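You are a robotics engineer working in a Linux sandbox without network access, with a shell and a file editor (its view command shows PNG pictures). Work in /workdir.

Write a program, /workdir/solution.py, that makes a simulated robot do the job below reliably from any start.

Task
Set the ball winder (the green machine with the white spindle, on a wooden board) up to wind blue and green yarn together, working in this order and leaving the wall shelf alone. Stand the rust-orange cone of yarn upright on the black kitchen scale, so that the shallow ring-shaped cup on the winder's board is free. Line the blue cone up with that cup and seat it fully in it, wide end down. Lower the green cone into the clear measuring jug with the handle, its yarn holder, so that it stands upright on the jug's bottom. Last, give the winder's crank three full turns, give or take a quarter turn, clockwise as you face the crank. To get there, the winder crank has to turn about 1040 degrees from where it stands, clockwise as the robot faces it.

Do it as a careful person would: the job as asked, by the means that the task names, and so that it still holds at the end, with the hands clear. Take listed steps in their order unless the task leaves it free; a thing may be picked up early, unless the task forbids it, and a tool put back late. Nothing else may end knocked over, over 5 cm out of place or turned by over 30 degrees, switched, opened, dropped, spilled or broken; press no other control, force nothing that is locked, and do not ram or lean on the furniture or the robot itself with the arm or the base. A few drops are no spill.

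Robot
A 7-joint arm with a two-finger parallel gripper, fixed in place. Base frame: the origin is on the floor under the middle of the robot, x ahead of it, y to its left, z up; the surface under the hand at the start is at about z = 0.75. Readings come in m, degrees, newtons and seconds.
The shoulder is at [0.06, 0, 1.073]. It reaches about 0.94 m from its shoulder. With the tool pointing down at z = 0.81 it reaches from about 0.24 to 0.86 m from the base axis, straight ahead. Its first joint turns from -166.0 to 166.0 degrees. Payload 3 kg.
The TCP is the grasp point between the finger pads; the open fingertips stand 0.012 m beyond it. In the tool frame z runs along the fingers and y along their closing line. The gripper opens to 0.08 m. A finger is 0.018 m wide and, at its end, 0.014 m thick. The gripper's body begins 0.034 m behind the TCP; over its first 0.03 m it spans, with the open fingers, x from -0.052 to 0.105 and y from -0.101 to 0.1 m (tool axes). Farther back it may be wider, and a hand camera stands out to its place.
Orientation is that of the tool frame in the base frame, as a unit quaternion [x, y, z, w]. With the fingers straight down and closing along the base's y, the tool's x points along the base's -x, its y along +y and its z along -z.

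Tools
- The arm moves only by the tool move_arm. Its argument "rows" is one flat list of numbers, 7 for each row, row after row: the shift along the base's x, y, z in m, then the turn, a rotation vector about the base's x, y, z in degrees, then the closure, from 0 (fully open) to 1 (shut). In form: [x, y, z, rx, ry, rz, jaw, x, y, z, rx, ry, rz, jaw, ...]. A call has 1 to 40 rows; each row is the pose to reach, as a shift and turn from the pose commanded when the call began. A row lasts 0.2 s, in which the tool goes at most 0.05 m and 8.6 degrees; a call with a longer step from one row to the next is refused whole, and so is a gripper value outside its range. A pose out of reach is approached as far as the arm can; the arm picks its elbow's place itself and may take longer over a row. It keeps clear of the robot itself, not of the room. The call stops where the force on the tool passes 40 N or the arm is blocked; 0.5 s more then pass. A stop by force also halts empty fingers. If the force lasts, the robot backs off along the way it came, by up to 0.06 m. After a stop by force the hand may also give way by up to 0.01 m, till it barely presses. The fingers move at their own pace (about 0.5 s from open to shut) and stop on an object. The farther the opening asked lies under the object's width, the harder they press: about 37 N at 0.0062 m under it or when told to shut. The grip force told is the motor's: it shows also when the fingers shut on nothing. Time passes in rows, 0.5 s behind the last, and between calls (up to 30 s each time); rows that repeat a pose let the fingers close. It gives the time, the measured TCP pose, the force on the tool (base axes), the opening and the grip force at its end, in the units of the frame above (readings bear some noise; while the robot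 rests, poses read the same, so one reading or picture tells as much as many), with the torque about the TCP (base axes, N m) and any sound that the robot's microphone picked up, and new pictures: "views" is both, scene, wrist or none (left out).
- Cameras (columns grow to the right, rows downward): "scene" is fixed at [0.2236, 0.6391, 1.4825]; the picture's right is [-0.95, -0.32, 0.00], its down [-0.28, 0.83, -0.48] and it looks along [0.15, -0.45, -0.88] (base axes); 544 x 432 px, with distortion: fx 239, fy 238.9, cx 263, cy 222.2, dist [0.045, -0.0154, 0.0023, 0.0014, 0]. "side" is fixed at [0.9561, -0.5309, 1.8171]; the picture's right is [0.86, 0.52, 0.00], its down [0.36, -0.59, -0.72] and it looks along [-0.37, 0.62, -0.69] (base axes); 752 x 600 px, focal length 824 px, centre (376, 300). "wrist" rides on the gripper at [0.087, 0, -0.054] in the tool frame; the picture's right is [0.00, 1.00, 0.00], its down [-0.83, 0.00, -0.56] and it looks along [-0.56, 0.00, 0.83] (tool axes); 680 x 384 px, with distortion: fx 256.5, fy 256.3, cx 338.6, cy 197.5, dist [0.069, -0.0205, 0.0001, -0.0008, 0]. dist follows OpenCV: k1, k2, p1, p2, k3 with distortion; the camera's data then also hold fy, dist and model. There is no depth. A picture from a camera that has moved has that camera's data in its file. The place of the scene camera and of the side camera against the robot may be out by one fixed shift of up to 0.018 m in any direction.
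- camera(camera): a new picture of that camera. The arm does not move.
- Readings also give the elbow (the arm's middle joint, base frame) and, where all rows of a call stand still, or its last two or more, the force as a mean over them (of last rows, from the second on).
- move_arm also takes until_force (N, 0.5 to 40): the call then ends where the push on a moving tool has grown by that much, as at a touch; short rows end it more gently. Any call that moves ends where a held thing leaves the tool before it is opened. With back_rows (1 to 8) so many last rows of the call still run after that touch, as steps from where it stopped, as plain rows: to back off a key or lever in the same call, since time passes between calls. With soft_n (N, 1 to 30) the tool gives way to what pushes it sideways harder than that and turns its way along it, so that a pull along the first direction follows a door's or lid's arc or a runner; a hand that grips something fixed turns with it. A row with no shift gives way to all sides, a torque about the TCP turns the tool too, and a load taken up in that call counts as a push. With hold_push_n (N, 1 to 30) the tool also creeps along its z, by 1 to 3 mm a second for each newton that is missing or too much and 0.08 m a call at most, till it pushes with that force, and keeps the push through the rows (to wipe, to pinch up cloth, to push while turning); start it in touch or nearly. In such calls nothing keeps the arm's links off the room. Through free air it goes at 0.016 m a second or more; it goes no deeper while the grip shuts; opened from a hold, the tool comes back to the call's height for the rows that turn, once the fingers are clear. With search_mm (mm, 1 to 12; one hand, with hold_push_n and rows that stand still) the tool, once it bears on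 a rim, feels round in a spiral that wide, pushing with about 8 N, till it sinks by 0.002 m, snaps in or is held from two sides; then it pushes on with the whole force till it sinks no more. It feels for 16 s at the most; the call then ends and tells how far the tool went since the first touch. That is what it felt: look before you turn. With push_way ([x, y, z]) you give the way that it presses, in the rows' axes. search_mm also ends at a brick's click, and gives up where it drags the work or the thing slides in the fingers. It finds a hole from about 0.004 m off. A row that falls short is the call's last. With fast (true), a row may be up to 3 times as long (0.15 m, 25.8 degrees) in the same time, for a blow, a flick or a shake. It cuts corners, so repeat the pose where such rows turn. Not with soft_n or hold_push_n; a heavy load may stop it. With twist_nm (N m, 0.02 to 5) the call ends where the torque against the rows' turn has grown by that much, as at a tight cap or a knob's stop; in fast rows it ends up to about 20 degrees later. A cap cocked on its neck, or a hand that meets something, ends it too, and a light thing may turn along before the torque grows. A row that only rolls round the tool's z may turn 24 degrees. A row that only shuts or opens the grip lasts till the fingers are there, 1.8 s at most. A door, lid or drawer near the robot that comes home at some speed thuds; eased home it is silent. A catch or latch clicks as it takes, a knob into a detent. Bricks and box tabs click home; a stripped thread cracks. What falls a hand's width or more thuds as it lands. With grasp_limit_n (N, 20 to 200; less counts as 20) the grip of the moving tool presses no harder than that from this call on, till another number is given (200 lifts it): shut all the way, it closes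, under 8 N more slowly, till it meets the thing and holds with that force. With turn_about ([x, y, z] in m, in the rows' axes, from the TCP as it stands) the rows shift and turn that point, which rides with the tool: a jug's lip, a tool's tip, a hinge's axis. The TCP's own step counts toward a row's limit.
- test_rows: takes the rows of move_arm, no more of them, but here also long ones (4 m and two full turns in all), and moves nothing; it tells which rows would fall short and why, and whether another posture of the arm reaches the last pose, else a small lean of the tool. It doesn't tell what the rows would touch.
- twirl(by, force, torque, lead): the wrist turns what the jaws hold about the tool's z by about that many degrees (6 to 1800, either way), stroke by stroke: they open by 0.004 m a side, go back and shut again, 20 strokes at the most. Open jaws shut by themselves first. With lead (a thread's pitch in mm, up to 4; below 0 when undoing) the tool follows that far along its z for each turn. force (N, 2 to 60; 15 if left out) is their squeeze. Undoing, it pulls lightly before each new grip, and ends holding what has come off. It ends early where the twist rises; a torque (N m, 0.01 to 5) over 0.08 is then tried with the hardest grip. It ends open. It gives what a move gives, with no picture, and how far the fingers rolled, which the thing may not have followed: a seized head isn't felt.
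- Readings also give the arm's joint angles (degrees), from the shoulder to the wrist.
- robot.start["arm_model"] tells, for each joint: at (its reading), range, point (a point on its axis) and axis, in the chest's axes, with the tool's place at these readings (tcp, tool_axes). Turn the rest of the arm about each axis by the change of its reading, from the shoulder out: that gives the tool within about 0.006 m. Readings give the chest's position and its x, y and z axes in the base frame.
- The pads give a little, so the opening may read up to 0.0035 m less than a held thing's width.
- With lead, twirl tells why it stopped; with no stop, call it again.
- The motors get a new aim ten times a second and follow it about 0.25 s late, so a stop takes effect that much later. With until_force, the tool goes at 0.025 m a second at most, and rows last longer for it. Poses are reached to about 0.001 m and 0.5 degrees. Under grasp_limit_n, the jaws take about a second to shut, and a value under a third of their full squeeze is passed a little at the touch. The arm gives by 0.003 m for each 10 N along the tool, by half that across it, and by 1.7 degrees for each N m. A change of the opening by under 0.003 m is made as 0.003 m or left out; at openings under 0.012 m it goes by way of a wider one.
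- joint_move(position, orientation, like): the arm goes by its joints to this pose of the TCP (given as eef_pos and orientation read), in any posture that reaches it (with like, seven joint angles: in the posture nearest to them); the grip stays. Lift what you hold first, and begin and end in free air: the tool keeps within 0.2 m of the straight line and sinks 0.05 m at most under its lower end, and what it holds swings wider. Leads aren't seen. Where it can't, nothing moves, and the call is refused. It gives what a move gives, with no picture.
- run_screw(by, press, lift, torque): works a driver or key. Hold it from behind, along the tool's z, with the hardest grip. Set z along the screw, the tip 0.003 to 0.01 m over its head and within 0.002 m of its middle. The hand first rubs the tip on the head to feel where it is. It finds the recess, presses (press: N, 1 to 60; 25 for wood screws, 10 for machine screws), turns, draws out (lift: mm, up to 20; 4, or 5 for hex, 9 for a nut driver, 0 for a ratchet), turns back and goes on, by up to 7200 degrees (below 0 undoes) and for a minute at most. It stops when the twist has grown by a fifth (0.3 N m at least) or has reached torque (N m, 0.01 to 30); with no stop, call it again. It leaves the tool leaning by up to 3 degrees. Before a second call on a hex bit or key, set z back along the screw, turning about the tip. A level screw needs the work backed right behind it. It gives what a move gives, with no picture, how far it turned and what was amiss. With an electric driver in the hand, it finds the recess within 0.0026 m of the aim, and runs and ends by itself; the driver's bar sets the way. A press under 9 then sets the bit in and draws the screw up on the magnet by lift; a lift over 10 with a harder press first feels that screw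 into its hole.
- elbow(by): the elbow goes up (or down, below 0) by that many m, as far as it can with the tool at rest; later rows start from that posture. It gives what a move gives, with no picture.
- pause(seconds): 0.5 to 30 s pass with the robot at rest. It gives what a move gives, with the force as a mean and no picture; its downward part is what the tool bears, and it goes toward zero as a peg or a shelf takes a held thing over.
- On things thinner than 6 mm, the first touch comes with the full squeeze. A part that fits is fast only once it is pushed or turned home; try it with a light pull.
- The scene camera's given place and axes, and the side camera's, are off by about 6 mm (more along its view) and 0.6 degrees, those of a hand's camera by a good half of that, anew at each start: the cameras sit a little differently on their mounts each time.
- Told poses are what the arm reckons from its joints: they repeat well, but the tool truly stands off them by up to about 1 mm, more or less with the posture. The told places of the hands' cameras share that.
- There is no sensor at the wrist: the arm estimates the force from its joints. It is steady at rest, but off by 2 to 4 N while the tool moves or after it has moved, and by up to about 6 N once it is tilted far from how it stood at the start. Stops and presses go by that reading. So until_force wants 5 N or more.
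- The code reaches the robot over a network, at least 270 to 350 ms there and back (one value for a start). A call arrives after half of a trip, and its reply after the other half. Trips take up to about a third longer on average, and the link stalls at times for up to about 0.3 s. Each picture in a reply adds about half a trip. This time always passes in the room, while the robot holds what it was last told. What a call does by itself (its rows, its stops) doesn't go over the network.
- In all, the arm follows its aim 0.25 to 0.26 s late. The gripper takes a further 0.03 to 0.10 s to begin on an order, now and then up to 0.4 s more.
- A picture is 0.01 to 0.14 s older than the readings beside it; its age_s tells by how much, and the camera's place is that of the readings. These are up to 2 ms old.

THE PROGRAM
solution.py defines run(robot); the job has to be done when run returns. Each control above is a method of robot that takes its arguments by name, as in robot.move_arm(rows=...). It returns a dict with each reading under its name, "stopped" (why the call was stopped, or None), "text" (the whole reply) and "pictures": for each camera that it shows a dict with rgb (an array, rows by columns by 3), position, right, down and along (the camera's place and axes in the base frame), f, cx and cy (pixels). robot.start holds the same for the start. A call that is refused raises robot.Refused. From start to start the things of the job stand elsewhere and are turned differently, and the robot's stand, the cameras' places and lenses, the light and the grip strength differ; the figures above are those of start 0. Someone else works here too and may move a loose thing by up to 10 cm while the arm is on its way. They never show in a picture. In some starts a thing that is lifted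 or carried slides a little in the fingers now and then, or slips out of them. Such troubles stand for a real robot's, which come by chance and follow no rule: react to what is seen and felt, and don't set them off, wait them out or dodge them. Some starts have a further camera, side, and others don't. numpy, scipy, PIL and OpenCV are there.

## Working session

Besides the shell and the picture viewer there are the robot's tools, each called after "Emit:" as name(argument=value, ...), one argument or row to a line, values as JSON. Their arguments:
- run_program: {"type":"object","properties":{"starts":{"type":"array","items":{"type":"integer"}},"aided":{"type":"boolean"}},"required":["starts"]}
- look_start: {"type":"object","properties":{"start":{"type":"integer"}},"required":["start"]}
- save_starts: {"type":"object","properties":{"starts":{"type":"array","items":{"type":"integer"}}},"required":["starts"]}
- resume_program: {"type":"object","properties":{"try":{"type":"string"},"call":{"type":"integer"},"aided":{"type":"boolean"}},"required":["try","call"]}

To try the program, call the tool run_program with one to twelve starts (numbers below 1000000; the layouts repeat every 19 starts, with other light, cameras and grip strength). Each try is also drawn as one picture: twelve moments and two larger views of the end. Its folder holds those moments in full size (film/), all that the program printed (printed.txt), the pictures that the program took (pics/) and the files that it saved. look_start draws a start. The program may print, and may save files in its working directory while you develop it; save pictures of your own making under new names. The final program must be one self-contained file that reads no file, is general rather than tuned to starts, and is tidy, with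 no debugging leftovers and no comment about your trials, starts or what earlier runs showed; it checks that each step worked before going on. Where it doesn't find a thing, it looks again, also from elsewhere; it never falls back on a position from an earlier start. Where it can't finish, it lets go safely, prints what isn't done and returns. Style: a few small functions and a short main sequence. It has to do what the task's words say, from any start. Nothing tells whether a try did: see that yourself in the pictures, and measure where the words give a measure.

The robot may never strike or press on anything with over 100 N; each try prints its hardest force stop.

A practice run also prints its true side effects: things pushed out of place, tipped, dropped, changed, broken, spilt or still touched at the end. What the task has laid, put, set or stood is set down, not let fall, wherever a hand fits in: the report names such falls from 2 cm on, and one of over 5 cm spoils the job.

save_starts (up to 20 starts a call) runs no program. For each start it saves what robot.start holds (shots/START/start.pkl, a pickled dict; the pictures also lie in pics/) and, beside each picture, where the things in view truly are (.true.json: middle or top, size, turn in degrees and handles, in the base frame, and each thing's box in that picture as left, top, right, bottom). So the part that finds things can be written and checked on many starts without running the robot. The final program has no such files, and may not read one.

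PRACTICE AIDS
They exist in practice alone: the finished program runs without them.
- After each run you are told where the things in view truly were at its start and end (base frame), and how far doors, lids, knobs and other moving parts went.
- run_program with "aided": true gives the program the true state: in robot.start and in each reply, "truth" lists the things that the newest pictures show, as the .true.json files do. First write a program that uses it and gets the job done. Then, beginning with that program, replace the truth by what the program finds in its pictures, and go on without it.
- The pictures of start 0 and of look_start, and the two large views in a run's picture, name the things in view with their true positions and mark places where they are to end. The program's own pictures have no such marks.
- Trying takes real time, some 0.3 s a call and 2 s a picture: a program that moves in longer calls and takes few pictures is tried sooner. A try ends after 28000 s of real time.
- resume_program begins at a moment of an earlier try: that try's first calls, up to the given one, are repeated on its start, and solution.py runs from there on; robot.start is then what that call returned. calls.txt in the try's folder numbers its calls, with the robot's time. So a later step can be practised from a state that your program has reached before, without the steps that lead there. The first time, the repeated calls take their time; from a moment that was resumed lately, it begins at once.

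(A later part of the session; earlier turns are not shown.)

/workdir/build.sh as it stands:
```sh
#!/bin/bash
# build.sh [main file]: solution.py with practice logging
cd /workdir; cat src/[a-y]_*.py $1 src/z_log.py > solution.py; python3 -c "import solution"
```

```bash
cd /workdir; cat src/c_find.py src/d_cone.py
```

```text
# ---------------------------------------------------------------- finding things

def mean_seen(values, axis=0, doubt=0.5):
    """Mean of the values that were in view, drawn toward 0 where they are few."""
    return np.nansum(values, axis) / (np.sum(~np.isnan(values), axis) + doubt)


def edge_score(views, bright, dark):
    """How much brighter the views are at the first points than at the second, -1 to 1, over the last axis."""
    steps = [np.tanh((v.sample(v.shade, bright) - v.sample(v.shade, dark)) / 0.2) for v in views]
    return mean_seen(np.concatenate(steps, -1), -1, doubt=0.2 * bright.shape[-2])


def round_score(views, places, edges):
    """How well a thing with these round edges is seen to stand at each place."""
    ring = unit(np.arange(0, 360, 8.0))
    bright, dark = (np.concatenate([edge[0] * UP + edge[side] * ring for edge in edges]) for side in (1, 2))
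    return edge_score(views, places[..., None, :] + bright, places[..., None, :] + dark)


def locate(views, guess, edges, reach):
    """The best place for a round thing within reach of the guess, and its score."""
    for half, cell in ((reach, 0.0015), (0.0015, 0.00025)):
        places = grid(guess, half, cell)
        guess, score = peak(places, round_score(views, places, edges))
    return guess, score


def colour_map(views, colour, heights, size):
    """The table's places, and how well the views agree on a patch of that colour and size above each."""
    def share(images, height):
        return mean_seen(np.array([v.sample(image, places + height * UP) for v, image in zip(views, images)]))

    places, images = grid(at_height(SHOULDER, TABLE), 1.0, 0.005), [v.likeness(colour) for v in views]
    patch = np.mean([share(images, height) for height in heights], 0)
    inner, outer = (ndimage.gaussian_filter(patch, k * size / 0.005) for k in (0.3, 1.0))
    cloth = ndimage.gaussian_filter(share([v.clothlike for v in views], 0), 0.1 / 0.005)
    return places, np.maximum(inner - outer, 0) * np.minimum(cloth / 0.25, 1)


def find_winder(views):
    """The winder, by its white disc on a mint body and the cup behind it; or None."""
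    places, mint = colour_map(views, 'mint', [0.045], 0.06)
    guess, _ = peak(places, ndimage.maximum_filter(mint, 21) * colour_map(views, 'white', [0.067], 0.08)[1])
    spindle, score = locate(views, guess, SPINDLE, 0.03)
    ways = unit(np.arange(0, 360, 0.25))
    along, cup_score = peak(ways, round_score(views, spindle + SPINDLE_TO_CUP * ways + BOARD_HEIGHT * UP, CUP + TUBE))
    DEBUG('winder', score, cup_score)
    return Winder(spindle, along) if score > 0.25 and cup_score > 0.06 else None


def find_cup(views, guess):
    """The middle of the cup's floor, or None."""
    cup, score = locate(views, guess, CUP, 0.012)
    DEBUG('cup', score)
    return cup if score > 0.1 else None


def spot_pan(views):
    return peaks(*colour_map(views, 'black', [PAN_HEIGHT], 0.15), 2)


def find_pan(views, guess):
    """The middle of the scale's pan, a black rectangle with a pale display at one end; or None."""
    places, offsets, fits = grid(at_height(guess, TABLE + PAN_HEIGHT), 0.3, 0.004), grid(np.zeros(3), 0.16, 0.004), []
    black = [v.sample(2.0 * (v.likeness('black', 0.1) > 0.3) - 1, places) for v in views]
    black = np.float32(mean_seen(np.array(black), doubt=0.01))
    for yaw in range(0, 360, 4):
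        u, v = offsets @ unit(yaw), np.abs(offsets @ unit(yaw + 90))
        outside = np.maximum(np.abs(u + 0.017) - 0.11, v - 0.085)
        display = (np.abs(u + 0.101) < 0.012) & (v < 0.03)
        shape = np.select([display, outside < -0.025, outside < 0, outside < 0.025], [-2, 0.3, 1, -1], 0)
        match = cv2.matchTemplate(black, np.float32(shape / np.abs(shape).sum()), cv2.TM_CCORR)
        fits.append(peak(places[40:-40, 40:-40], match))
    pan, score = max(fits, key=lambda fit: fit[1])
    DEBUG('pan', score)
    return pan if score > 0.3 else None


def spot_jug(views, centre=SHOULDER, reach=0.85):
    """Likely places of the clear jug, by its thin bright rim."""
    places = grid(at_height(centre, TABLE), reach, 0.0015)
    rim = np.exp(-0.5 * ((apart(grid(np.zeros(3), 0.066, 0.0015), 0) - JUG[0][1]) / 0.0008) ** 2)
    ridges = np.array([v.sample(np.tanh((v.shade - cv2.GaussianBlur(v.shade, (0, 0), 2)) / 0.03),
                                places + JUG_HEIGHT * UP) for v in views])
    total, count = (cv2.filter2D(np.float32(m), -1, rim) for m in (np.nansum(ridges, 0), np.sum(~np.isnan(ridges), 0)))
    return peaks(places, total / np.sqrt(count + 100), 3)


def find_jug(views, guess):
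    """The middle of the jug's bottom, or None."""
    fits = [locate(views, place, JUG, 0.003) for place in [at_height(guess, TABLE), *spot_jug(views, guess, 0.18)]]
    jug, score = max(fits, key=lambda fit: fit[1])
    DEBUG('jug', *[f[1] for f in fits])
    return jug + JUG_FLOOR * UP if score > 0.11 else None


def find_knob(views, winder):
    """The crank's angle, from the outline of its wooden knob against the cloth; or None."""
    angles = np.arange(0, 360, 1.0)
    inner, outer = (winder.knob(angles)[:, None] + np.array(
        [winder.offset(u, side * wide) for side in (-1, 1) for u in np.linspace(-0.012, 0.012, 7)]
        + [winder.offset(-long, v) for v in np.linspace(-0.004, 0.004, 4)])
        for wide, long in ((0.005, 0.012), (0.0105, 0.022)))
    images = [v.likeness('wood', 0.12) for v in views]
    score = mean_seen(np.hstack([v.sample(wood, inner) - v.sample(wood, outer) for v, wood in zip(views, images)]), 1)
    angle, best = peak(angles, score)
    DEBUG('knob', angle, best, score[np.abs((angles - angle + 180) % 360 - 180) > 20].max())
    return angle if best > 0.3 else None


def spot_cone(views, colour):
    return peaks(*colour_map(views, colour, [0.02, 0.05, 0.08], 0.05), 3)


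def find_standing(views, guess, colour, reach):
    """The cone within reach of the guess and on its level, by the mouth of its tube and the yarn round it; or None."""
    places = grid(guess, reach, 0.0015)
    shoulder = places[..., None, :] + YARN_HEIGHT * UP + 0.019 * unit(np.arange(0, 360, 30.0))
    yarn = mean_seen(np.concatenate([v.sample(v.likeness(colour, 0.1), shoulder) for v in views], -1), -1)
    guess, score = peak(places, round_score(views, places, TUBE) * yarn)
    foot, mouth = locate(views, guess, TUBE, 0.0015)
    DEBUG('stand', mouth, score / mouth)
    return Cone(foot) if mouth > 0.4 and score > 0.42 * mouth else None


def find_fallen(views, guess, colour):
    """The cone whose outline best covers the yarn near the guess, whether it stands, leans or lies; or None."""
    def shape(x):
        axis = Rot.from_rotvec([-x[4], x[3], 0]).apply(UP)
        return Cone(x[:3] - 0.05 * axis, axis)

    def misfit(x):
        rims = shape(x).rims()
        return -np.mean([np.vdot(image, v.outline(rims)) for v, image in zip(views, yarn)])

    def fit(x, steps, tries):
        options = {'initial_simplex': np.r_[[x], x + np.diag(steps)], 'maxfev': tries}
        return optimize.minimize(misfit, x, method='Nelder-Mead', options=options)

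    places, patch = colour_map(views, colour, [0.03], 0.06)
    guess, _ = peak(places, patch * (apart(places, guess) < 0.2))
    areas = [0.006 * (v.lens[0, 0] / np.linalg.norm(v.pose()[0] - guess)) ** 2 for v in views]
    yarn = [np.clip(6 * v.likeness(colour) * v.roughness() - 1, -1, 1) * v.seen / area for v, area in zip(views, areas)]
    poses = [(TABLE + 0.05, 0, 0)] + [(TABLE + 0.03, *1.68 * way[:2]) for way in unit(np.arange(0, 360, 45.0))]
    steps = np.array([0.01, 0.01, 0.01, 0.2, 0.2])
    rough = min((fit(np.r_[guess[:2], pose], steps, 120) for pose in poses), key=lambda f: f.fun)
    fine = fit(rough.x, steps / 2, 300)
    DEBUG('fallen', -fine.fun)
    return shape(fine.x) if fine.fun < -0.3 else None


def find_cone(views, guess, colour):
    """The cone near the guess, or None. It takes two views to tell its level, and three for a fallen one."""
    if len(views) == 1:
        return None
    cones = [find_standing(views, at_height(guess, TABLE + level), colour, 0.12) for level in (0, BOARD_HEIGHT + 0.001)]
    scores = [round_score(views, cone.foot[None], TUBE)[0] if cone else 0 for cone in cones]
    if max(scores) > 0.72:
        return cones[np.argmax(scores)]
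    return find_fallen(views, guess, colour) if len(views) == 3 else None
```

```bash
cd /workdir; cat src/e_arm.py src/f_room.py
```

```text
# ---------------------------------------------------------------- the arm

OPEN = 0.08
LOW, HIGH = TABLE + 0.19, TABLE + 0.29  # the hand passes over all things at LOW, and swings freely at HIGH
CAMERA = np.array([0.087, 0, -0.054])
GAZE = np.array([-0.56, 0, 0.83])
FINGER = np.array([(x * wide, y * thick, z) for x in (-1, 1) for y in (0, 1)
                   for wide, thick, z in ((0.011, 0.016, 0.014), (0.014, 0.032, -0.036))])
# Balls (x, y, z, radius) in the tool frame that cover the hand, its camera and the open fingers.
HAND = np.array([(0, 0, z, 0.05) for z in (-0.25, -0.2, -0.15, -0.12)] + [(0, -0.068, -0.127, 0.03)]
                + [(0, y, z, r) for y in np.linspace(-0.08, 0.08, 7) for z, r in ((-0.056, 0.023), (-0.085, 0.03))]
                + [(-0.033, 0, -0.07, 0.022), (0.05, 0, -0.07, 0.018), (0.088, 0, -0.058, 0.024)]
                + [(0, s * y, z, r) for s in (-1, 1) for y, z, r in ((0.047, 0.003, 0.01), (0.054, -0.02, 0.014))])


def twist(position, turn):
    """The hand's yaw from the direction in which the arm reaches out, within the last joint's range."""
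    return (heading(turn.apply([0, 1, 0])) - 90 - bearing(position) + 135) % 360 - 135


class Chain:
    """The arm's kinematics with the elbow up."""

    def __init__(self, start):
        model, chest = start['arm_model'], np.array(start['chest position'])
        self.zero, self.limits = np.radians(model['at']), np.radians(model['range'])
        self.points, self.axes = np.array(model['point']) + chest, np.array(model['axis'])
        self.tcp, self.tool = np.array(model['tcp']) + chest, np.array(model['tool_axes']).T
        self.limits[3, 1] += 0.14  # the arm gains this much near its base by swinging the elbow out
        along, across = self.axes[4], self.axes[5]
        self.forearm = np.array([(*(self.points[5] - back * along + side * across), r) for back, side, r in (
            (0.3, 0, 0.06), (0.22, 0, 0.06), (0.17, 0.08, 0.04), (0.12, 0.08, 0.04), (0.06, 0.08, 0.04),
            (0, 0.075, 0.057), (0, 0.04, 0.057), (0, 0, 0.057))])

    def frames(self, q):
        turns, shifts = [np.eye(3)], [np.zeros(3)]
        for step, point in zip(Rot.from_rotvec(self.axes * (q - self.zero)[:, None]).as_matrix(), self.points):
            shifts.append(shifts[-1] + turns[-1] @ (point - step @ point))
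            turns.append(turns[-1] @ step)
        return np.array(turns[1:]), np.array(shifts[1:])

    def pose(self, q):
        turns, shifts = self.frames(q)
        return turns[6] @ self.tcp + shifts[6], Rot.from_matrix(turns[6] @ self.tool)

    def solve(self, position, turn):
        """Joint angles for a pose, or None."""
        q, free = np.radians([bearing(position), 30, 0, 110, 0, 40, -twist(position, turn)]), [0, 1, 3, 4, 5, 6]
        for _ in range(30):
            turns, shifts = self.frames(q)
            tcp, tool = turns[6] @ self.tcp + shifts[6], turns[6] @ self.tool
            error = np.r_[position - tcp, 0.2 * Rot.from_matrix(turn.as_matrix() @ tool.T).as_rotvec()]
            if np.linalg.norm(error) < 5e-4:
                return q
            axes, points = np.einsum('nij,nj->ni', turns, self.axes), np.einsum('nij,nj->ni', turns, self.points)
            slope = np.c_[np.cross(axes, tcp - points - shifts), 0.2 * axes][free]
            step = np.linalg.solve(slope @ slope.T + 1e-5 * np.eye(6), slope @ error)
            q[free] += step * min(1, 0.4 / np.abs(step).max())
            q = np.clip(q, *self.limits.T)
        return None

    def balls(self, position, turn):
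        """Balls that cover the hand and forearm at a pose, and the joints' least play; None out of reach."""
        q = self.solve(position, turn)
        if q is None:
            return None
        turns, shifts = self.frames(q)
        centres = np.r_[position + turn.apply(HAND[:, :3]), self.forearm[:, :3] @ turns[4].T + shifts[4]]
        play = min(np.abs(q[:, None] - self.limits).min(), q[3] - np.radians(33))
        return centres, np.r_[HAND[:, 3], self.forearm[:, 3]], play


class Arm:
    """Moves the hand and takes its pictures."""

    def __init__(self, robot):
        self.robot, self.chain, self.camera = robot, Chain(robot.start), Camera()
        self.opening = self.first_width = OPEN
        self.note(robot.start)

    def note(self, reply):
        self.position, self.turn = np.array(reply['eef_pos']), Rot.from_quat(reply['orientation'])
        self.width, self.joints = reply['gripper_width'], np.radians(reply['joint angles'])
        return not reply['stopped']

    @property
    def pose(self):
        return self.position, self.turn

    @property
    def holding(self):
        return self.opening == 0 and self.width > 0.015

    @property
    def slid(self):
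        """How far the held cone has slid down, by how much the jaws have closed on its taper."""
        return max(self.first_width - self.width, 0) / (2 * CONE_TAPER)

    def is_at(self, position, turn):
        return np.linalg.norm(position - self.position) < 0.008 and (turn * self.turn.inv()).magnitude() < 0.05

    def follow(self, poses, step=0.04, **options):
        """Goes through the poses; False where the arm was stopped or fell short."""
        way = path([self.pose, *poses, poses[-1]], step)
        for first in range(1, len(way), 38):
            part = way[first:first + 38]
            rows = [(*(p - self.position), *(t * self.turn.inv()).as_rotvec(degrees=True), 1 - self.opening / OPEN)
                    for p, t in part]
            if not self.note(self.robot.move_arm(rows=np.ravel(rows).tolist(), **options)) or not self.is_at(*part[-1]):
                return False
        return True

    def go(self, position, **options):
        return self.follow([(position, self.turn)], **options)

    def rise(self, z):
        return self.position[2] > z - 0.003 or self.go(at_height(self.position, z), until_force=25)

    def grip(self, opening):
        if opening != self.opening:
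            self.opening = opening
            self.note(self.robot.move_arm(rows=[0, 0, 0, 0, 0, 0, 1 - opening / OPEN] * 4))
            self.first_width = self.width

    def swing(self, position, turn):
        """Goes to a pose in free air by the joints, a quarter turn at a time."""
        goal = self.chain.solve(position, turn)
        if goal is None:
            return False
        way = np.linspace(self.joints, goal, int(np.abs(goal - self.joints).max() / (np.pi / 2)) + 2)[1:]
        for q in way:
            p, t = (position, turn) if np.allclose(q, goal) else self.chain.pose(q)
            p = at_height(p, max(p[2], HIGH))
            try:
                if not self.note(self.robot.joint_move(position=p.tolist(), orientation=t.as_quat().tolist(),
                                                       like=np.degrees(q).tolist())):
                    return False
            except self.robot.Refused:
                self.follow([(p, t)])
        return self.is_at(position, turn)

    def travel(self, position, turn):
        """Takes the hand to a pose by way of the free air near the robot, in front of the shelf."""
        def way_out(p):
            near = SHOULDER + min(apart(p, SHOULDER), 0.6) * unit(bearing(p))
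            return [at_height(p, max(p[2], LOW)), at_height(near, max(p[2], LOW)), at_height(near, max(p[2], HIGH))]

        out, back = way_out(self.position), way_out(position)[::-1] + [position]
        return ((self.is_at(out[-1], self.turn) or self.follow([(p, self.turn) for p in out]))
                and self.swing(back[0], turn)
                and (self.is_at(position, turn) or self.follow([(p, turn) for p in back[1:]])))

    def look(self):
        view = View(self.robot.camera(camera='wrist')['pictures']['wrist'], self.camera)
        for side in (-1, 1):
            view.hide(self.position + self.turn.apply((FINGER + (0, self.width / 2, 0)) * (1, side, 1)))
        return view


# ---------------------------------------------------------------- keeping clear of things

CELL = 0.005
LEVELS = (TABLE, TABLE + 0.008)
# Radius and height of the round posts that stand for tall things; the winder's also have their place on it.
POSTS = {'jug': (0.1, JUG_HEIGHT), **dict.fromkeys(('rust cone', 'blue cone', 'green cone'), (0.03, CONE_HEIGHT))}
WINDER_POSTS = [((SPINDLE_TO_CUP, 0), 0.05, 0.026), ((0, 0), 0.05, 0.07), ((0, 0), 0.016, 0.15),
                ((-SPINDLE_TO_KNOB, 0), 0.045, 0.105), ((0.067, -0.055), 0.012, 0.137)]
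SHELF_FRONT, SHELF_UNDERSIDE = 0.034, TABLE + 0.45


def widened(heights, radius):
    return cv2.dilate(heights, cv2.getStructuringElement(cv2.MORPH_ELLIPSE, (2 * round(radius / CELL) + 1,) * 2))


def flat_parts(view, views):
    """Mask of what lies flat on the table, for there the view agrees with one from elsewhere."""
    def spread(a, b):
        return cv2.blur(a * b, (15, 15)) - cv2.blur(a, (15, 15)) * cv2.blur(b, (15, 15))

    others, agreement = [v for v in views if apart(v.told[0], view.told[0]) > 0.1], []
    for level in LEVELS:
        table = view.onto(np.indices(view.seen.shape).reshape(2, -1).T[:, ::-1], level).reshape(*view.seen.shape, 3)
        own, *rest = (np.nan_to_num(v.sample(cv2.GaussianBlur(v.shade, (0, 0), 1) - 5, table)) for v in [view] + others)
        agreement += [spread(own, b) / np.sqrt((spread(own, own) + 1e-4) * (spread(b, b) + 1e-4)) for b in rest]
    return cv2.morphologyEx(np.float32(np.max(agreement, 0) > 0.8), cv2.MORPH_OPEN, np.ones((3, 3)))


class Room:
    """Where the things were last seen, and how high all else may stand."""

    def __init__(self, chain, views, winder, places):
        self.chain, self.winder, self.places = chain, winder, places
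        self.cells = grid(at_height(SHOULDER, TABLE), 1.05, CELL)
        self.ground, flat = np.full(self.cells.shape[:2], TABLE), [flat_parts(v, views) for v in views]
        for height in np.arange(0.005, 0.095, 0.01):
            seen_through = np.nansum([v.sample(f, self.cells + height * UP) for v, f in zip(views, flat)], 0) > 0.5
            self.ground[~seen_through] = TABLE + height + 0.01
        self.ground = ndimage.median_filter(self.ground, 3)
        for name, radius, height in (('blue cone', 0.07, 0), ('green cone', 0.07, 0), ('scale', 0.13, PAN_HEIGHT)):
            self.ground[apart(self.cells, places[name]) < radius] = TABLE + height
        back, left = ((self.cells - winder.spindle) @ winder.offset(*way) for way in ((1, 0), (0, 1)))
        self.ground[(np.abs(back - 0.06) < 0.165) & (np.abs(left) < 0.09)] = TABLE + BOARD_HEIGHT
        for place, radius, height in WINDER_POSTS:
            self.ground[apart(self.cells, winder.point(*place)) < radius] = TABLE + height

    def heights(self, *without):
        heights = self.ground.copy()
        for name in POSTS.keys() - without:
            (radius, height), place = POSTS[name], self.places[name]
            heights = np.maximum(heights, (place[2] + height) * (apart(self.cells, place) < radius))
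        return heights

    def under(self, heights, points):
        index = np.int32(np.round((points - self.cells[0, 0]) / CELL)).clip(0, len(heights) - 1)
        return heights[index[..., 0], index[..., 1]]

    def margin(self, heights, pose):
        """How far the arm stays from things, from the shelf and from its joints' ends at a pose."""
        balls = self.chain.balls(*pose)
        if balls is None:
            return -1.0
        centres, radii, play = balls
        around = grid(np.zeros(3), 0.08, CELL).reshape(-1, 3)
        above = centres[:, 2:] - self.under(heights, centres[:, None] + around)
        things = np.hypot(apart(around, 0), np.maximum(above, 0)).min(1)
        shelf = np.hypot(np.maximum(SHELF_FRONT - (centres - self.winder.spindle) @ self.winder.along, 0),
                         np.maximum(SHELF_UNDERSIDE - centres[:, 2], 0))
        return min(np.min(np.minimum(things, shelf) - radii), 0.2 * play - 0.01)

    def choose(self, options, heights, poses=lambda option: [option], enough=0.02):
        """The first option whose poses leave enough margin, or else the one that leaves most."""
        rated = []
        for option in options:
            rated.append((min(self.margin(heights, pose) for pose in poses(option)), option))
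            if rated[-1][0] >= enough:
                break
        DEBUG('margin', max(r[0] for r in rated) * 1000, len(rated))
        return max(rated, key=lambda r: r[0])[1]

    def route(self, heights, start, end):
        """The way for a carried cone's foot: low, and over bare table where it can."""
        clutter, reach = widened(heights, 0.055) - TABLE, apart(self.cells, SHOULDER)
        toll = np.float32(1 + 100 * (clutter + ndimage.gaussian_filter(clutter, 4))
                          + 10 * np.maximum(reach - 0.65, 0) + 40 * np.maximum(0.36 - reach, 0))
        to_go, cross = np.float32(1e6 * (apart(self.cells, end) > CELL)), cv2.getStructuringElement(cv2.MORPH_CROSS, (3, 3))
        for _ in range(400):
            to_go = np.minimum.reduce([to_go, cv2.erode(to_go, cross) + toll, cv2.erode(to_go, None) + 1.4 * toll])
        way, around = [start], grid(np.zeros(3), CELL, CELL).reshape(-1, 3)
        while apart(way[-1], end) > 2 * CELL and len(way) < 400:
            way.append(peak(way[-1] + around, -self.under(to_go, way[-1] + around))[0])
        way = np.array([start, *ndimage.gaussian_filter1d(way, 3, axis=0, mode='nearest'), end])
        floor = widened(np.where(apart(self.cells, start) < 0.06, np.minimum(heights, start[2] + 0.01), heights), 0.045)
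        way[:, 2] = TABLE + np.maximum(1.1 * (ndimage.maximum_filter(self.under(floor, way), 13) - TABLE) + 0.012, 0.028)
        return np.array([way[0], *way[6:-3:6], way[-1]])

    def thread(self, heights, options):
        """Picks one pose for each point of a way from its table by height and yaw: clear, low and in small steps."""
        margins = np.array([[[self.margin(heights, pose) for pose in row] for row in table] for table in options])
        index = np.indices(margins.shape[1:])
        off = np.abs(index[1] - margins.shape[2] // 2)
        toll = index[0] + 0.2 * off + 500 * np.maximum(0.012 - margins, 0)
        toll[[0, -1]] += 20 * off
        for k in range(len(toll) - 2, -1, -1):
            toll[k] += ndimage.minimum_filter(toll[k + 1], 3, mode='nearest')
        near, poses = True, []
        for table, costs in zip(options, toll):
            row, column = np.unravel_index(np.argmin(np.where(near, costs, np.inf)), costs.shape)
            near = np.maximum(np.abs(index[0] - row), np.abs(index[1] - column)) <= 1
            poses.append(table[row][column])
        return poses

    def bare_places(self, heights):
        """Places on the bare table within easy reach, the roomiest first."""
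        room = ndimage.distance_transform_edt(heights <= TABLE)
        return peaks(self.cells, room * (np.abs(apart(self.cells, SHOULDER) - 0.52) < 0.1), 4)
```

```bash
cd /workdir; cat src/g_job.py; cat src/z_log.py
```

```text
# ---------------------------------------------------------------- looking for things

class Thing(NamedTuple):
    """spot gives its likely places in views of the whole table, find its exact place near a guess."""
    name: str
    spot: Callable
    find: Callable


SCALE = Thing('scale', spot_pan, find_pan)
MEASURING_JUG = Thing('jug', spot_jug, find_jug)
WINDER_CUP = Thing('cup', lambda views: [w.cup for w in [find_winder(views)] if w], find_cup)
CONES = {colour: Thing(f'{colour} cone', partial(spot_cone, colour=colour), partial(find_cone, colour=colour))
         for colour in ('rust', 'blue', 'green')}


def yaws(best, step=10):
    """The yaws that the hand can take, those nearest to the best one first."""
    return sorted(range(-90, 201, step), key=lambda yaw: abs(yaw - best))


def place_of(found):
    return found.foot if isinstance(found, Cone) else found


def spotted(thing, views, find=None):
    """A thing's place in views of the whole table, or None."""
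    found = ((find or thing.find)(views, guess) for guess in thing.spot(views))
    return next((place_of(f) for f in found if f is not None), None)


def sweep(arm, ways, radius, height, yaw, tilt):
    """Pictures from an arc round the robot."""
    poses = [(at_height(SHOULDER + radius * unit(way), height), attitude(way + yaw, tilt)) for way in ways]
    return [arm.look() for pose in poses if arm.travel(*pose)]


def overview(arm, middle, again):
    """Pictures of the whole table; each further time from other places, and wider."""
    ways = middle + np.arange(-70 - 17 * again, 71 + 35 * again, 35)
    return sweep(arm, ways[np.abs(ways) < 155], 0.32 + 0.05 * again, TABLE + 0.4 - 0.03 * again, 0, -8)


def survey(arm):
    """Finds all things of the job and maps the table."""
    middle, views = bearing(arm.position), []
    for again in range(3):
        views += overview(arm, middle, again)
        arm.camera.balance(views)
        winder, pan = find_winder(views), spotted(SCALE, views)
        ends = [middle + 30 if pan is None else bearing(pan), bearing(winder.spindle) if winder else middle - 30]
        views += sweep(arm, np.linspace(*ends, 3), 0.55, TABLE + 0.32 - 0.015 * again, 180, -45)
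        arm.camera.calibrate(views)
        winder = find_winder(views)
        places = {thing.name: spotted(thing, views) for thing in (SCALE, MEASURING_JUG)}
        for colour in ('blue', 'green'):
            places[f'{colour} cone'] = spotted(CONES[colour], views, partial(find_standing, colour=colour, reach=0.03))
        missing = [name for name, place in {'winder': winder, **places}.items() if place is None]
        if not missing:
            return Room(arm.chain, views, winder, {**places, 'cup': winder.cup, 'rust cone': winder.cup})
    raise Unfinished('not found: ' + ', '.join(missing))


def move_to(arm, room, pose):
    """Takes the empty hand straight to a like pose where that way is free, else round by the robot."""
    heights, way = room.heights(), path([arm.pose, pose])[1:]
    alike = (pose[1] * arm.turn.inv()).magnitude() < 0.8 and abs(arm.joints[2]) < 0.7
    if alike and all(p[2] > LOW - 0.05 and room.margin(heights, (p, turn)) > 0.012 for p, turn in way):
        return arm.follow([pose]) or arm.travel(*pose)
    return arm.travel(*pose)


def look_down(arm, room, place):
    """A picture from above a place."""
    turns = [attitude(bearing(place) + yaw, tilt) for yaw in yaws(twist(*arm.pose), 45) for tilt in (-34, -22)]
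    poses = [(at_height(place - turn.apply(CAMERA + 0.3 * GAZE), z), turn)
             for turn in turns for z in (LOW + 0.07, LOW + 0.04, LOW + 0.01)]
    arm.grip(OPEN)
    move_to(arm, room, room.choose(poses, room.heights(), enough=0.015))
    return arm.look()


def seek(arm, room, thing):
    """Looks for a thing from up to three sides: where it was last seen, then wherever it may be."""
    guesses, sweeps = [room.places[thing.name]], 0
    for _ in range(8):
        if not guesses:
            guesses, sweeps = list(thing.spot(overview(arm, bearing(room.places[thing.name]), sweeps % 2))), sweeps + 1
            continue
        guess, views = guesses.pop(0), []
        for aside in (0, 0.12 * unit(bearing(guess) + 120), 0.12 * unit(bearing(guess) - 120)):
            views.append(look_down(arm, room, guess + aside))
            found = thing.find(views, guess)
            if found is not None and apart(place_of(found), guess) < 0.08:
                room.places[thing.name] = place_of(found)
                return found
            if found is not None:
                guesses.insert(0, place_of(found))
                break
    raise Unfinished(f'the {thing.name} is not to be seen')


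# ---------------------------------------------------------------- moving a cone

class Grip(NamedTuple):
    """How a cone is held: how far above its foot, and the tool's tilt while the cone is upright."""
    height: float
    tilt: float

    def pose(self, foot, yaw):
        return foot + self.height * UP, attitude(bearing(foot) + yaw, self.tilt)


class Move(NamedTuple):
    """A cone, where it goes, and how."""
    colour: str
    target: Thing
    tolerance: float  # how far from the target's middle it may stand
    grip: Grip
    yaw: float = 180
    opening: float = OPEN  # as far as the fingers may open there
    slack: float = 0.005  # how much too high the hand may stop there

    @property
    def cone(self):
        return CONES[self.colour]


# For a cone that lies: first the grips with which it can be stood up again.
LYING_GRIPS = ([Grip(0.092, tilt) for tilt in (-70, -80, 55, 65, -55, -90)],
               [Grip(height, tilt) for height in (0.085, 0.06) for tilt in (65, 80, 100, 120, 135, -80, -100, -120)])


def slanted_grip(room):
    """The grip with which the hand best reaches the cup, over the winder and under the shelf."""
    options = itertools.product([Grip(0.092, tilt) for tilt in (-33, -36, -39, -30, -42)], range(130, 201, 10))
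    return room.choose(options, room.heights('rust cone'),
                       lambda o: [o[0].pose(room.winder.cup + z * UP, o[1]) for z in (0, 0.06)], enough=0.015)[0]


def approach(place, turn):
    """The poses by which the open fingers come down on both sides of a place."""
    closing = turn.apply([0, 1, 0])
    above = place + 0.06 * (UP - closing * closing[2])
    return [(at_height(above, max(above[2], LOW - 0.04)), turn), (above, turn), (place, turn)]


def choose_grasp(room, move, cone):
    """A grip and the hand's pose for it. A lying cone may be taken askew, from one side and by the fingertips."""
    def grasp(grip, yaw, skew=0, roll=0):
        turn = spin(skew) * cone.turn * attitude(yaw + roll, grip.tilt)
        return grip, (cone.point(grip.height) - turn.apply(0.0003 * abs(roll) * UP), turn)

    if cone.tilt < 35:
        options = [grasp(move.grip, bearing(cone.foot) + yaw) for yaw in yaws(move.yaw)]
    else:
        options = [grasp(grip, heading(cone.axis) + 180 * (grip.tilt < 0), skew, roll) for grips in LYING_GRIPS
                   for skew in (0, 12, -12, 25, -25) for roll in (0, 10, -10, 20, -20, 30, -30) for grip in grips]
    return room.choose(options, room.heights(move.cone.name), lambda option: approach(*option[1]),
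                       enough=0.02 if cone.tilt < 35 else 0.006)


def pick(arm, room, move, cone):
    """Closes the hand on a cone, looking on the way down that it is still there. The grip, or None."""
    def still_there():
        return cone.tilt > 0 or find_standing([arm.look()], cone.foot, move.colour, 0.009)

    grip, pose = choose_grasp(room, move, cone)
    high, *down = approach(*pose)
    if move_to(arm, room, high):
        arm.grip(move.opening if apart(cone.foot, room.places[move.target.name]) < move.tolerance else OPEN)
        if still_there():
            arm.follow(down, until_force=8)
            if arm.is_at(*pose) and still_there():
                arm.grip(0)
    return grip if arm.holding else None


def carry(arm, room, move, higher):
    """Carries the held cone low over the table to above its target."""
    grip, place, heights = move.grip, room.places[move.target.name], room.heights(move.cone.name)
    way = room.route(heights, arm.position - grip.height * UP, place) + (higher + arm.slid) * UP
    last = room.choose(yaws(move.yaw), room.heights(move.cone.name, move.target.name),
                       lambda yaw: [grip.pose(foot, yaw) for foot in (place, way[-1])])
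    options = [[[grip.pose(foot + lift * UP, yaw + change) for change in range(-45, 46, 15)] for lift in np.arange(6) * 0.02]
               for foot, yaw in zip(way, np.linspace(twist(*arm.pose), last, len(way)))]
    return arm.follow(room.thread(heights, options) + [grip.pose(way[-1], last)], step=0.045)


def set_down(arm, move, place):
    """Lowers the held cone till it touches, and lets go if that was on the place's own level."""
    goal = place + move.grip.height * UP
    touched = not arm.follow([(at_height(goal, arm.position[2]), arm.turn), (goal - 0.025 * UP, arm.turn)], until_force=6)
    if not (touched and arm.holding and arm.position[2] < goal[2] + arm.slid + move.slack):
        return False
    arm.grip(move.opening)
    arm.go(arm.position + 0.06 * UP, until_force=10)
    return True


def deliver(arm, room, move):
    """Brings the held cone to its target, which is looked at once more before the cone goes down."""
    name = move.target.name
    for higher in (0, 0.02, 0.04):
        if arm.holding and carry(arm, room, move, higher):
            view = arm.look()
            view.hide(Cone(arm.position - move.grip.height * UP).rims())
            seen = move.target.find([view], room.places[name])
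            if seen is None:
                return False
            moved, room.places[name] = apart(seen, room.places[name]) > 0.03, seen
            if not moved and set_down(arm, move, seen):
                return True
    return False


def let_go(arm):
    """Lowers what the hand holds till it rests, opens and rises."""
    if arm.holding:
        arm.go(at_height(arm.position, TABLE + 0.02), until_force=6)
        arm.grip(OPEN)
    arm.rise(LOW)


def put_aside(arm, room, move, grip):
    """Takes the held cone to the bare table and stands it there, or lays it down where the arm can't do that."""
    def poses(option):
        place, swing, stand = option
        turn = spin(bearing(place) - bearing(arm.position) + swing) * arm.turn
        last = Cone(place, (turn * arm.turn.inv()).apply(axis)).turn.inv() * turn if stand else turn
        z = max(room.under(clutter, np.linspace(arm.position, place, 30)).max() + 0.055 + 0.065 * axis[2], arm.position[2])
        return path([(at_height(arm.position, z), arm.turn), (at_height(place, z), turn), (place + 0.12 * UP, turn),
                     (place + 0.12 * UP, last), (place + (grip.height if stand else 0.04) * UP, last)])

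    heights, axis = room.heights(move.cone.name), (arm.turn * attitude(0, grip.tilt).inv()).apply(UP)
    clutter, places, swings = widened(heights, 0.1), list(room.bare_places(heights)), (0, 45, -45, 90, -90, 135, -135)
    tip_outward = bearing(arm.position) - heading(axis)
    options = ([(place, swing, True) for place in places for swing in swings]
               + [(place, tip_outward + swing, False) for swing in swings for place in places])
    arm.follow(poses(room.choose(options, heights, poses, enough=0.008))[:-1])
    let_go(arm)


def move_cone(arm, room, move):
    """Sets a cone down on its target and sees that it stands there; starts over where that fails."""
    placed = False
    for _ in range(8):
        target, cone = seek(arm, room, move.target), seek(arm, room, move.cone)
        if placed and cone.tilt < 4 and apart(cone.foot, target) < move.tolerance and abs(cone.foot[2] - target[2]) < 0.006:
            return
        grip = pick(arm, room, move, cone)
        placed = grip == move.grip and deliver(arm, room, move)
        if arm.holding:
            put_aside(arm, room, move, grip)
        if grip:
            room.places[move.cone.name] = room.places[move.target.name] if placed else at_height(arm.position, TABLE)
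        arm.rise(LOW)
    raise Unfinished(f'the {move.cone.name} would not stand in its place')


# ---------------------------------------------------------------- the crank

CRANK_TURN, STROKE = 1060, 45


def see_crank(arm, room):
    """The crank's angle, as seen from both sides of it."""
    views = []
    for back, left in ((-0.12, 0.08), (-0.12, -0.08), (-0.07, 0), (-0.17, 0)):
        views.append(look_down(arm, room, room.winder.point(back, left)))
        spindle, _ = locate(views, room.winder.spindle, SPINDLE, 0.004)
        winder = Winder(spindle, unit(heading(room.places['cup'] - spindle)))
        angle = find_knob(views, winder) if len(views) > 1 else None
        if angle is not None:
            room.winder = winder
            return angle
    raise Unfinished('the crank is not to be seen')


def on_knob(winder, angle, middle):
    """The hand's pose at an angle of a stroke. The knob rolls between the pads, and the hand rolls a little too."""
    rock = 8 * (angle - middle) / STROKE
    lean = np.radians(13 + rock)
    roll = -KNOB_RADIUS * np.radians(angle - middle - rock) * np.clip(2 * np.sin(np.radians(middle)), -1, 1)
    place = winder.knob(angle) - 0.007 * winder.along + (0.003 + roll) * winder.offset(0, -np.sin(lean), np.cos(lean))
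    return at_height(place, max(place[2], TABLE + 0.025)), attitude(heading(winder.along), 20, 13 + rock)


def wind(arm, room, angle, goal):
    """Turns the crank in short strokes with a fresh grip for each; returns the angle that it surely reached."""
    ends = np.linspace(angle, goal, int(np.ceil((goal - angle) / STROKE)) + 1)
    place, turn = on_knob(room.winder, angle, ends[:2].mean())
    arm.grip(0.03)
    if move_to(arm, room, (at_height(place, LOW), turn)) and arm.follow([(place, turn)], until_force=8):
        for first, last in zip(ends, ends[1:]):
            stroke = [on_knob(room.winder, a, (first + last) / 2) for a in np.linspace(first, last, 5)]
            arm.opening = 0.0135
            if not arm.follow(stroke[:1] + stroke, until_force=25) or arm.width < 0.0145:
                break
            angle, arm.opening = last, 0.026
            if not arm.follow([arm.pose, on_knob(room.winder, last, 1.5 * last - 0.5 * first)], until_force=25):
                break
    arm.grip(0.03)
    arm.rise(LOW)
    return angle


def turn_crank(arm, room):
    """Winds on till the pictures confirm the whole turn."""
    angle = see_crank(arm, room)
    goal = angle + CRANK_TURN
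    for _ in range(8):
        reached = wind(arm, room, angle, goal)
        angle = reached + (see_crank(arm, room) - reached + 180) % 360 - 180
        if angle > goal - 25:
            return
    raise Unfinished(f'the crank is {goal - angle:.0f} degrees short')


# ---------------------------------------------------------------- the job

STEPS = {
    'rust cone onto the scale': lambda arm, room: move_cone(arm, room, Move('rust', SCALE, 0.04, slanted_grip(room), slack=0.01)),
    'blue cone into the cup': lambda arm, room: move_cone(arm, room, Move('blue', WINDER_CUP, 0.011, slanted_grip(room))),
    'green cone into the jug': lambda arm, room: move_cone(arm, room, Move('green', MEASURING_JUG, 0.014, Grip(0.101, 0), 0, 0.055, 0.012)),
    'three turns of the crank': turn_crank,
}


def run(robot):
    arm, left = Arm(robot), list(STEPS)
    try:
        room = survey(arm)
        for name, step in STEPS.items():
            step(arm, room)
            left.remove(name)
            print('done:', name)
    except (Unfinished, robot.Refused) as trouble:
        let_go(arm)
        print(f'stopped, {trouble}; not done:', '; '.join(left))

# ---- practice logging
import pickle, time
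class Spy:
    def __init__(s, robot):
        s.r=robot; s.start=robot.start; s.Refused=robot.Refused; s.pics=[]; s.last=robot.start; s.f=open('log.txt','w'); s.n=0; s.tag=''; s.S={}; s.truth(robot.start)
    def say(s,*a): print(*a,file=s.f,flush=True)
    def truth(s,r):
        for o in r.get('truth') or []:
            k=o['name']; p=np.array(o.get('centre',o.get('top',[0,0,0])))
            if k in('lock of wool','dye jug','winder spindle') or p[2]>1.2: continue
            if k=='cone of yarn':
                s.say('      cone',p,'tilt',o['tilt'],'yaw',o['yaw'],'rel',((p-np.array(s.last['eef_pos']))*1000).round()); continue
            if k=='winder crank': s.say('      crank',o['now']); continue
            if k in s.S and np.linalg.norm(s.S[k]-p)>0.002: s.say('      MOVED',k,s.S[k],'->',p)
            s.S[k]=p
    def __getattr__(s,name):
        def call(**kw):
            s.n+=1
            try: r=getattr(s.r,name)(**kw)
            except s.Refused as e:
                s.say(s.n,name,'REFUSED',e); raise
            who=[f.function for f in inspect.stack()[1:8] if f.function not in('follow','go','call','run','real_run','look') and f.function[0] not in '_<'][:3]
            if name=='camera':
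                s.pics.append(dict(n=s.n,who=who,pic=r['pictures'][kw['camera']],p=s.last['eef_pos'],q=s.last['orientation'],w=s.last['gripper_width'],truth=r.get('truth'),tag=s.tag))
                s.say(s.n,'PIC',len(s.pics)-1,*who); s.truth(r)
            else:
                s.last=r; p=np.array(r['eef_pos']); R=Rot.from_quat(r['orientation']); e=R.as_euler('ZXY',degrees=True)
                s.say(s.n,f"t{r['clock']:.0f}",name[:5],len(kw.get('rows',[]))//7,'/'.join(who),p.round(3).tolist(),f"r{apart(p,SHOULDER):.2f} tw{twist(p,R):.0f} ti{(360-e[2])%360-180:.0f}",'w',r['gripper_width'],'F',r['wrist_force'],'q',np.round(r['joint angles']).astype(int).tolist(),(r['stopped'] or '')[:80], ' '.join(l for l in r['text'].split('\n') if 'sound' in l or 'short' in l)[:150])
            return r
        return call
    def save(s): pickle.dump(s.pics,open('log.pkl','wb'))
import inspect
real_run=run
def run(robot):
    global SPY
    SPY=Spy(robot); t=time.process_time()
    try: real_run(SPY)
    finally:
        SPY.save(); print('calls',SPY.n,'pics',len(SPY.pics),'clock',SPY.last['clock'],'cpu',round(time.process_time()-t))
def DEBUG(*a):
    SPY.say('        .',a[0],*[round(float(x),2) for x in a[1:]]) if a[0]!='margin' or a[1]<9.99 or inspect.stack()[2].function not in('<listcomp>','carry') else None
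```

```bash
cd /workdir; ./build.sh; cat rs.py; cat lg.sh; cat c25.py; ls runs
```

```text
# summary of a run folder: trouble lines only
import sys,re,glob
for d in sorted(glob.glob(f'/workdir/runs/{sys.argv[1]}_*')):
    L=open(d+'/log.txt').read().split('\n'); out=[]; sc={}
    for l in L:
        m=re.match(r'\s+\. (\w+) (.*)',l)
        if m: sc.setdefault(m[1],[]).append(m[2].split()[0] if m[1] not in('jug','knob') else str(max(map(float,m[2].split()))) if m[1]=='jug' else m[2].split()[1])
        elif 'MOVED' in l or 'REFUSED' in l or re.search(r'tilt ([3-9]|\d\d)',l): out.append(re.sub(' +',' ',l).split('rel')[0][:110])
        elif ('stopped' in l and 'set_down' not in l and 'let_go' not in l) or 'short' in l or 'out of reach' in l: out.append(re.sub(r' q \[.*?\]','',l).replace('stopped in row','STOP').replace('/move_cone','').replace('move_ ','').replace(', ',',').replace('the held thing left the tool; the commanded pose','LOST')[:135])
        elif 'set_down' in l and 'stopped' in l: m=re.search(r', ([.\d]+)\] r.* w ([.\d]+)',l); sc.setdefault('down',[]).append(m[1]+'/'+m[2])
    print('==',d.split('/')[-1],open(d+'/printed.txt').read().strip().split('\n')[-1],'| winds',sum('rise/wind' in l for l in L),'picks',sum('grip/pick' in l and 'w 0.05' in l for l in L))
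    print('  ',' | '.join(k+' '+' '.join(v if k=='down' else sorted(v,key=float)[:2]) for k,v in sc.items() if k not in('stand','winder')))
    last=None
    for o in out:
        if o[:40]!=last: print('  ',o)
        last=o[:40]
#!/bin/bash
# lg.sh dir from to : compact log
grep -v "^      c" runs/$1/log.txt | sed -E 's/ q \[[^]]*\]//; s/stopped in row ([0-9]+): the/STOP\1/; s/\/(move_cone|seek|turn_crank)//; s/ (seek|move_cone)//g; s/^ +\. /. /; s/move_ //; s/, /,/g' | cut -c1-135 | awk '/^\./{printf " %s",$0; next}{printf "\n%s",$0}' | awk -v a=$2 -v b=$3 '{n=$1+0; if(n>0)k=n; if(k>=a&&k<=b)print}'
from c16 import *
ims=[]
for d,k,col in (('014_start17',17,'rust'),('015_start17',12,'rust'),('016_start10',13,'blue')):
    room,_,S=room_of(d); V,L=run_views(d)
    o=[o for o in true_cones(L[k]) if o['tilt']>50][0]; t0=time.time()
    c=find_fallen(V[k:k+3],at_height(o['centre'],TABLE),col)
    print(d,'err',((c.point(.059)-o['centre'])*1000).round(),'tilt',round(c.tilt),o['tilt'],'hd',round(heading(c.axis)-heading(S['U'])),'uv',(c.point(.059)-S['piv'])@S['U'],(c.point(.059)-S['piv'])@S['V'])
    m=Move(col,SCALE,.04,Grip(.092,-33)); g,(p,t)=choose_grasp(room,m,c); H=room.heights(m.cone.name)
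    print('  ',g,[round(room.margin(H,q)*1000) for q in approach(p,t)],'z',t.apply(UP)@np.c_[S['U'],S['V'],UP],'y',t.apply([0,1,0])@np.c_[S['U'],S['V'],UP],round(time.time()-t0))
    for v in V[k:k+3]:
        im=bgr(v); cs,_=cv2.findContours(v.outline(c.rims()),0,1); cv2.drawContours(im,cs,-1,(0,255,0),1)
        for b in HAND[-4:]:
            q=v.project(p+t.apply(b[:3])); cv2.circle(im,tuple(np.int32(q)),8,(255,0,255),1)
        x,y=np.int32(v.project(c.point(.05))).clip((130,110),(550,274)); ims.append(im[y-110:y+110,x-130:x+130])
mont([cv2.resize(i,None,fx=1.5,fy=1.5) for i in ims],'v/a.png',3)
002_start12
003_start17
004_start17
005_start10
006_start10
007_start0
007_start1
007_start2
007_start3
007_start4
007_start5
008_start16
009_start16
010_start13
010_start14
010_start17
010_start18
010_start21
010_start25
010_start28
010_start30
011_start10
012_start10
013_start1
013_start10
013_start14
014_start0
014_start11
014_start17
015_start10
015_start14
015_start17
016_start10
```

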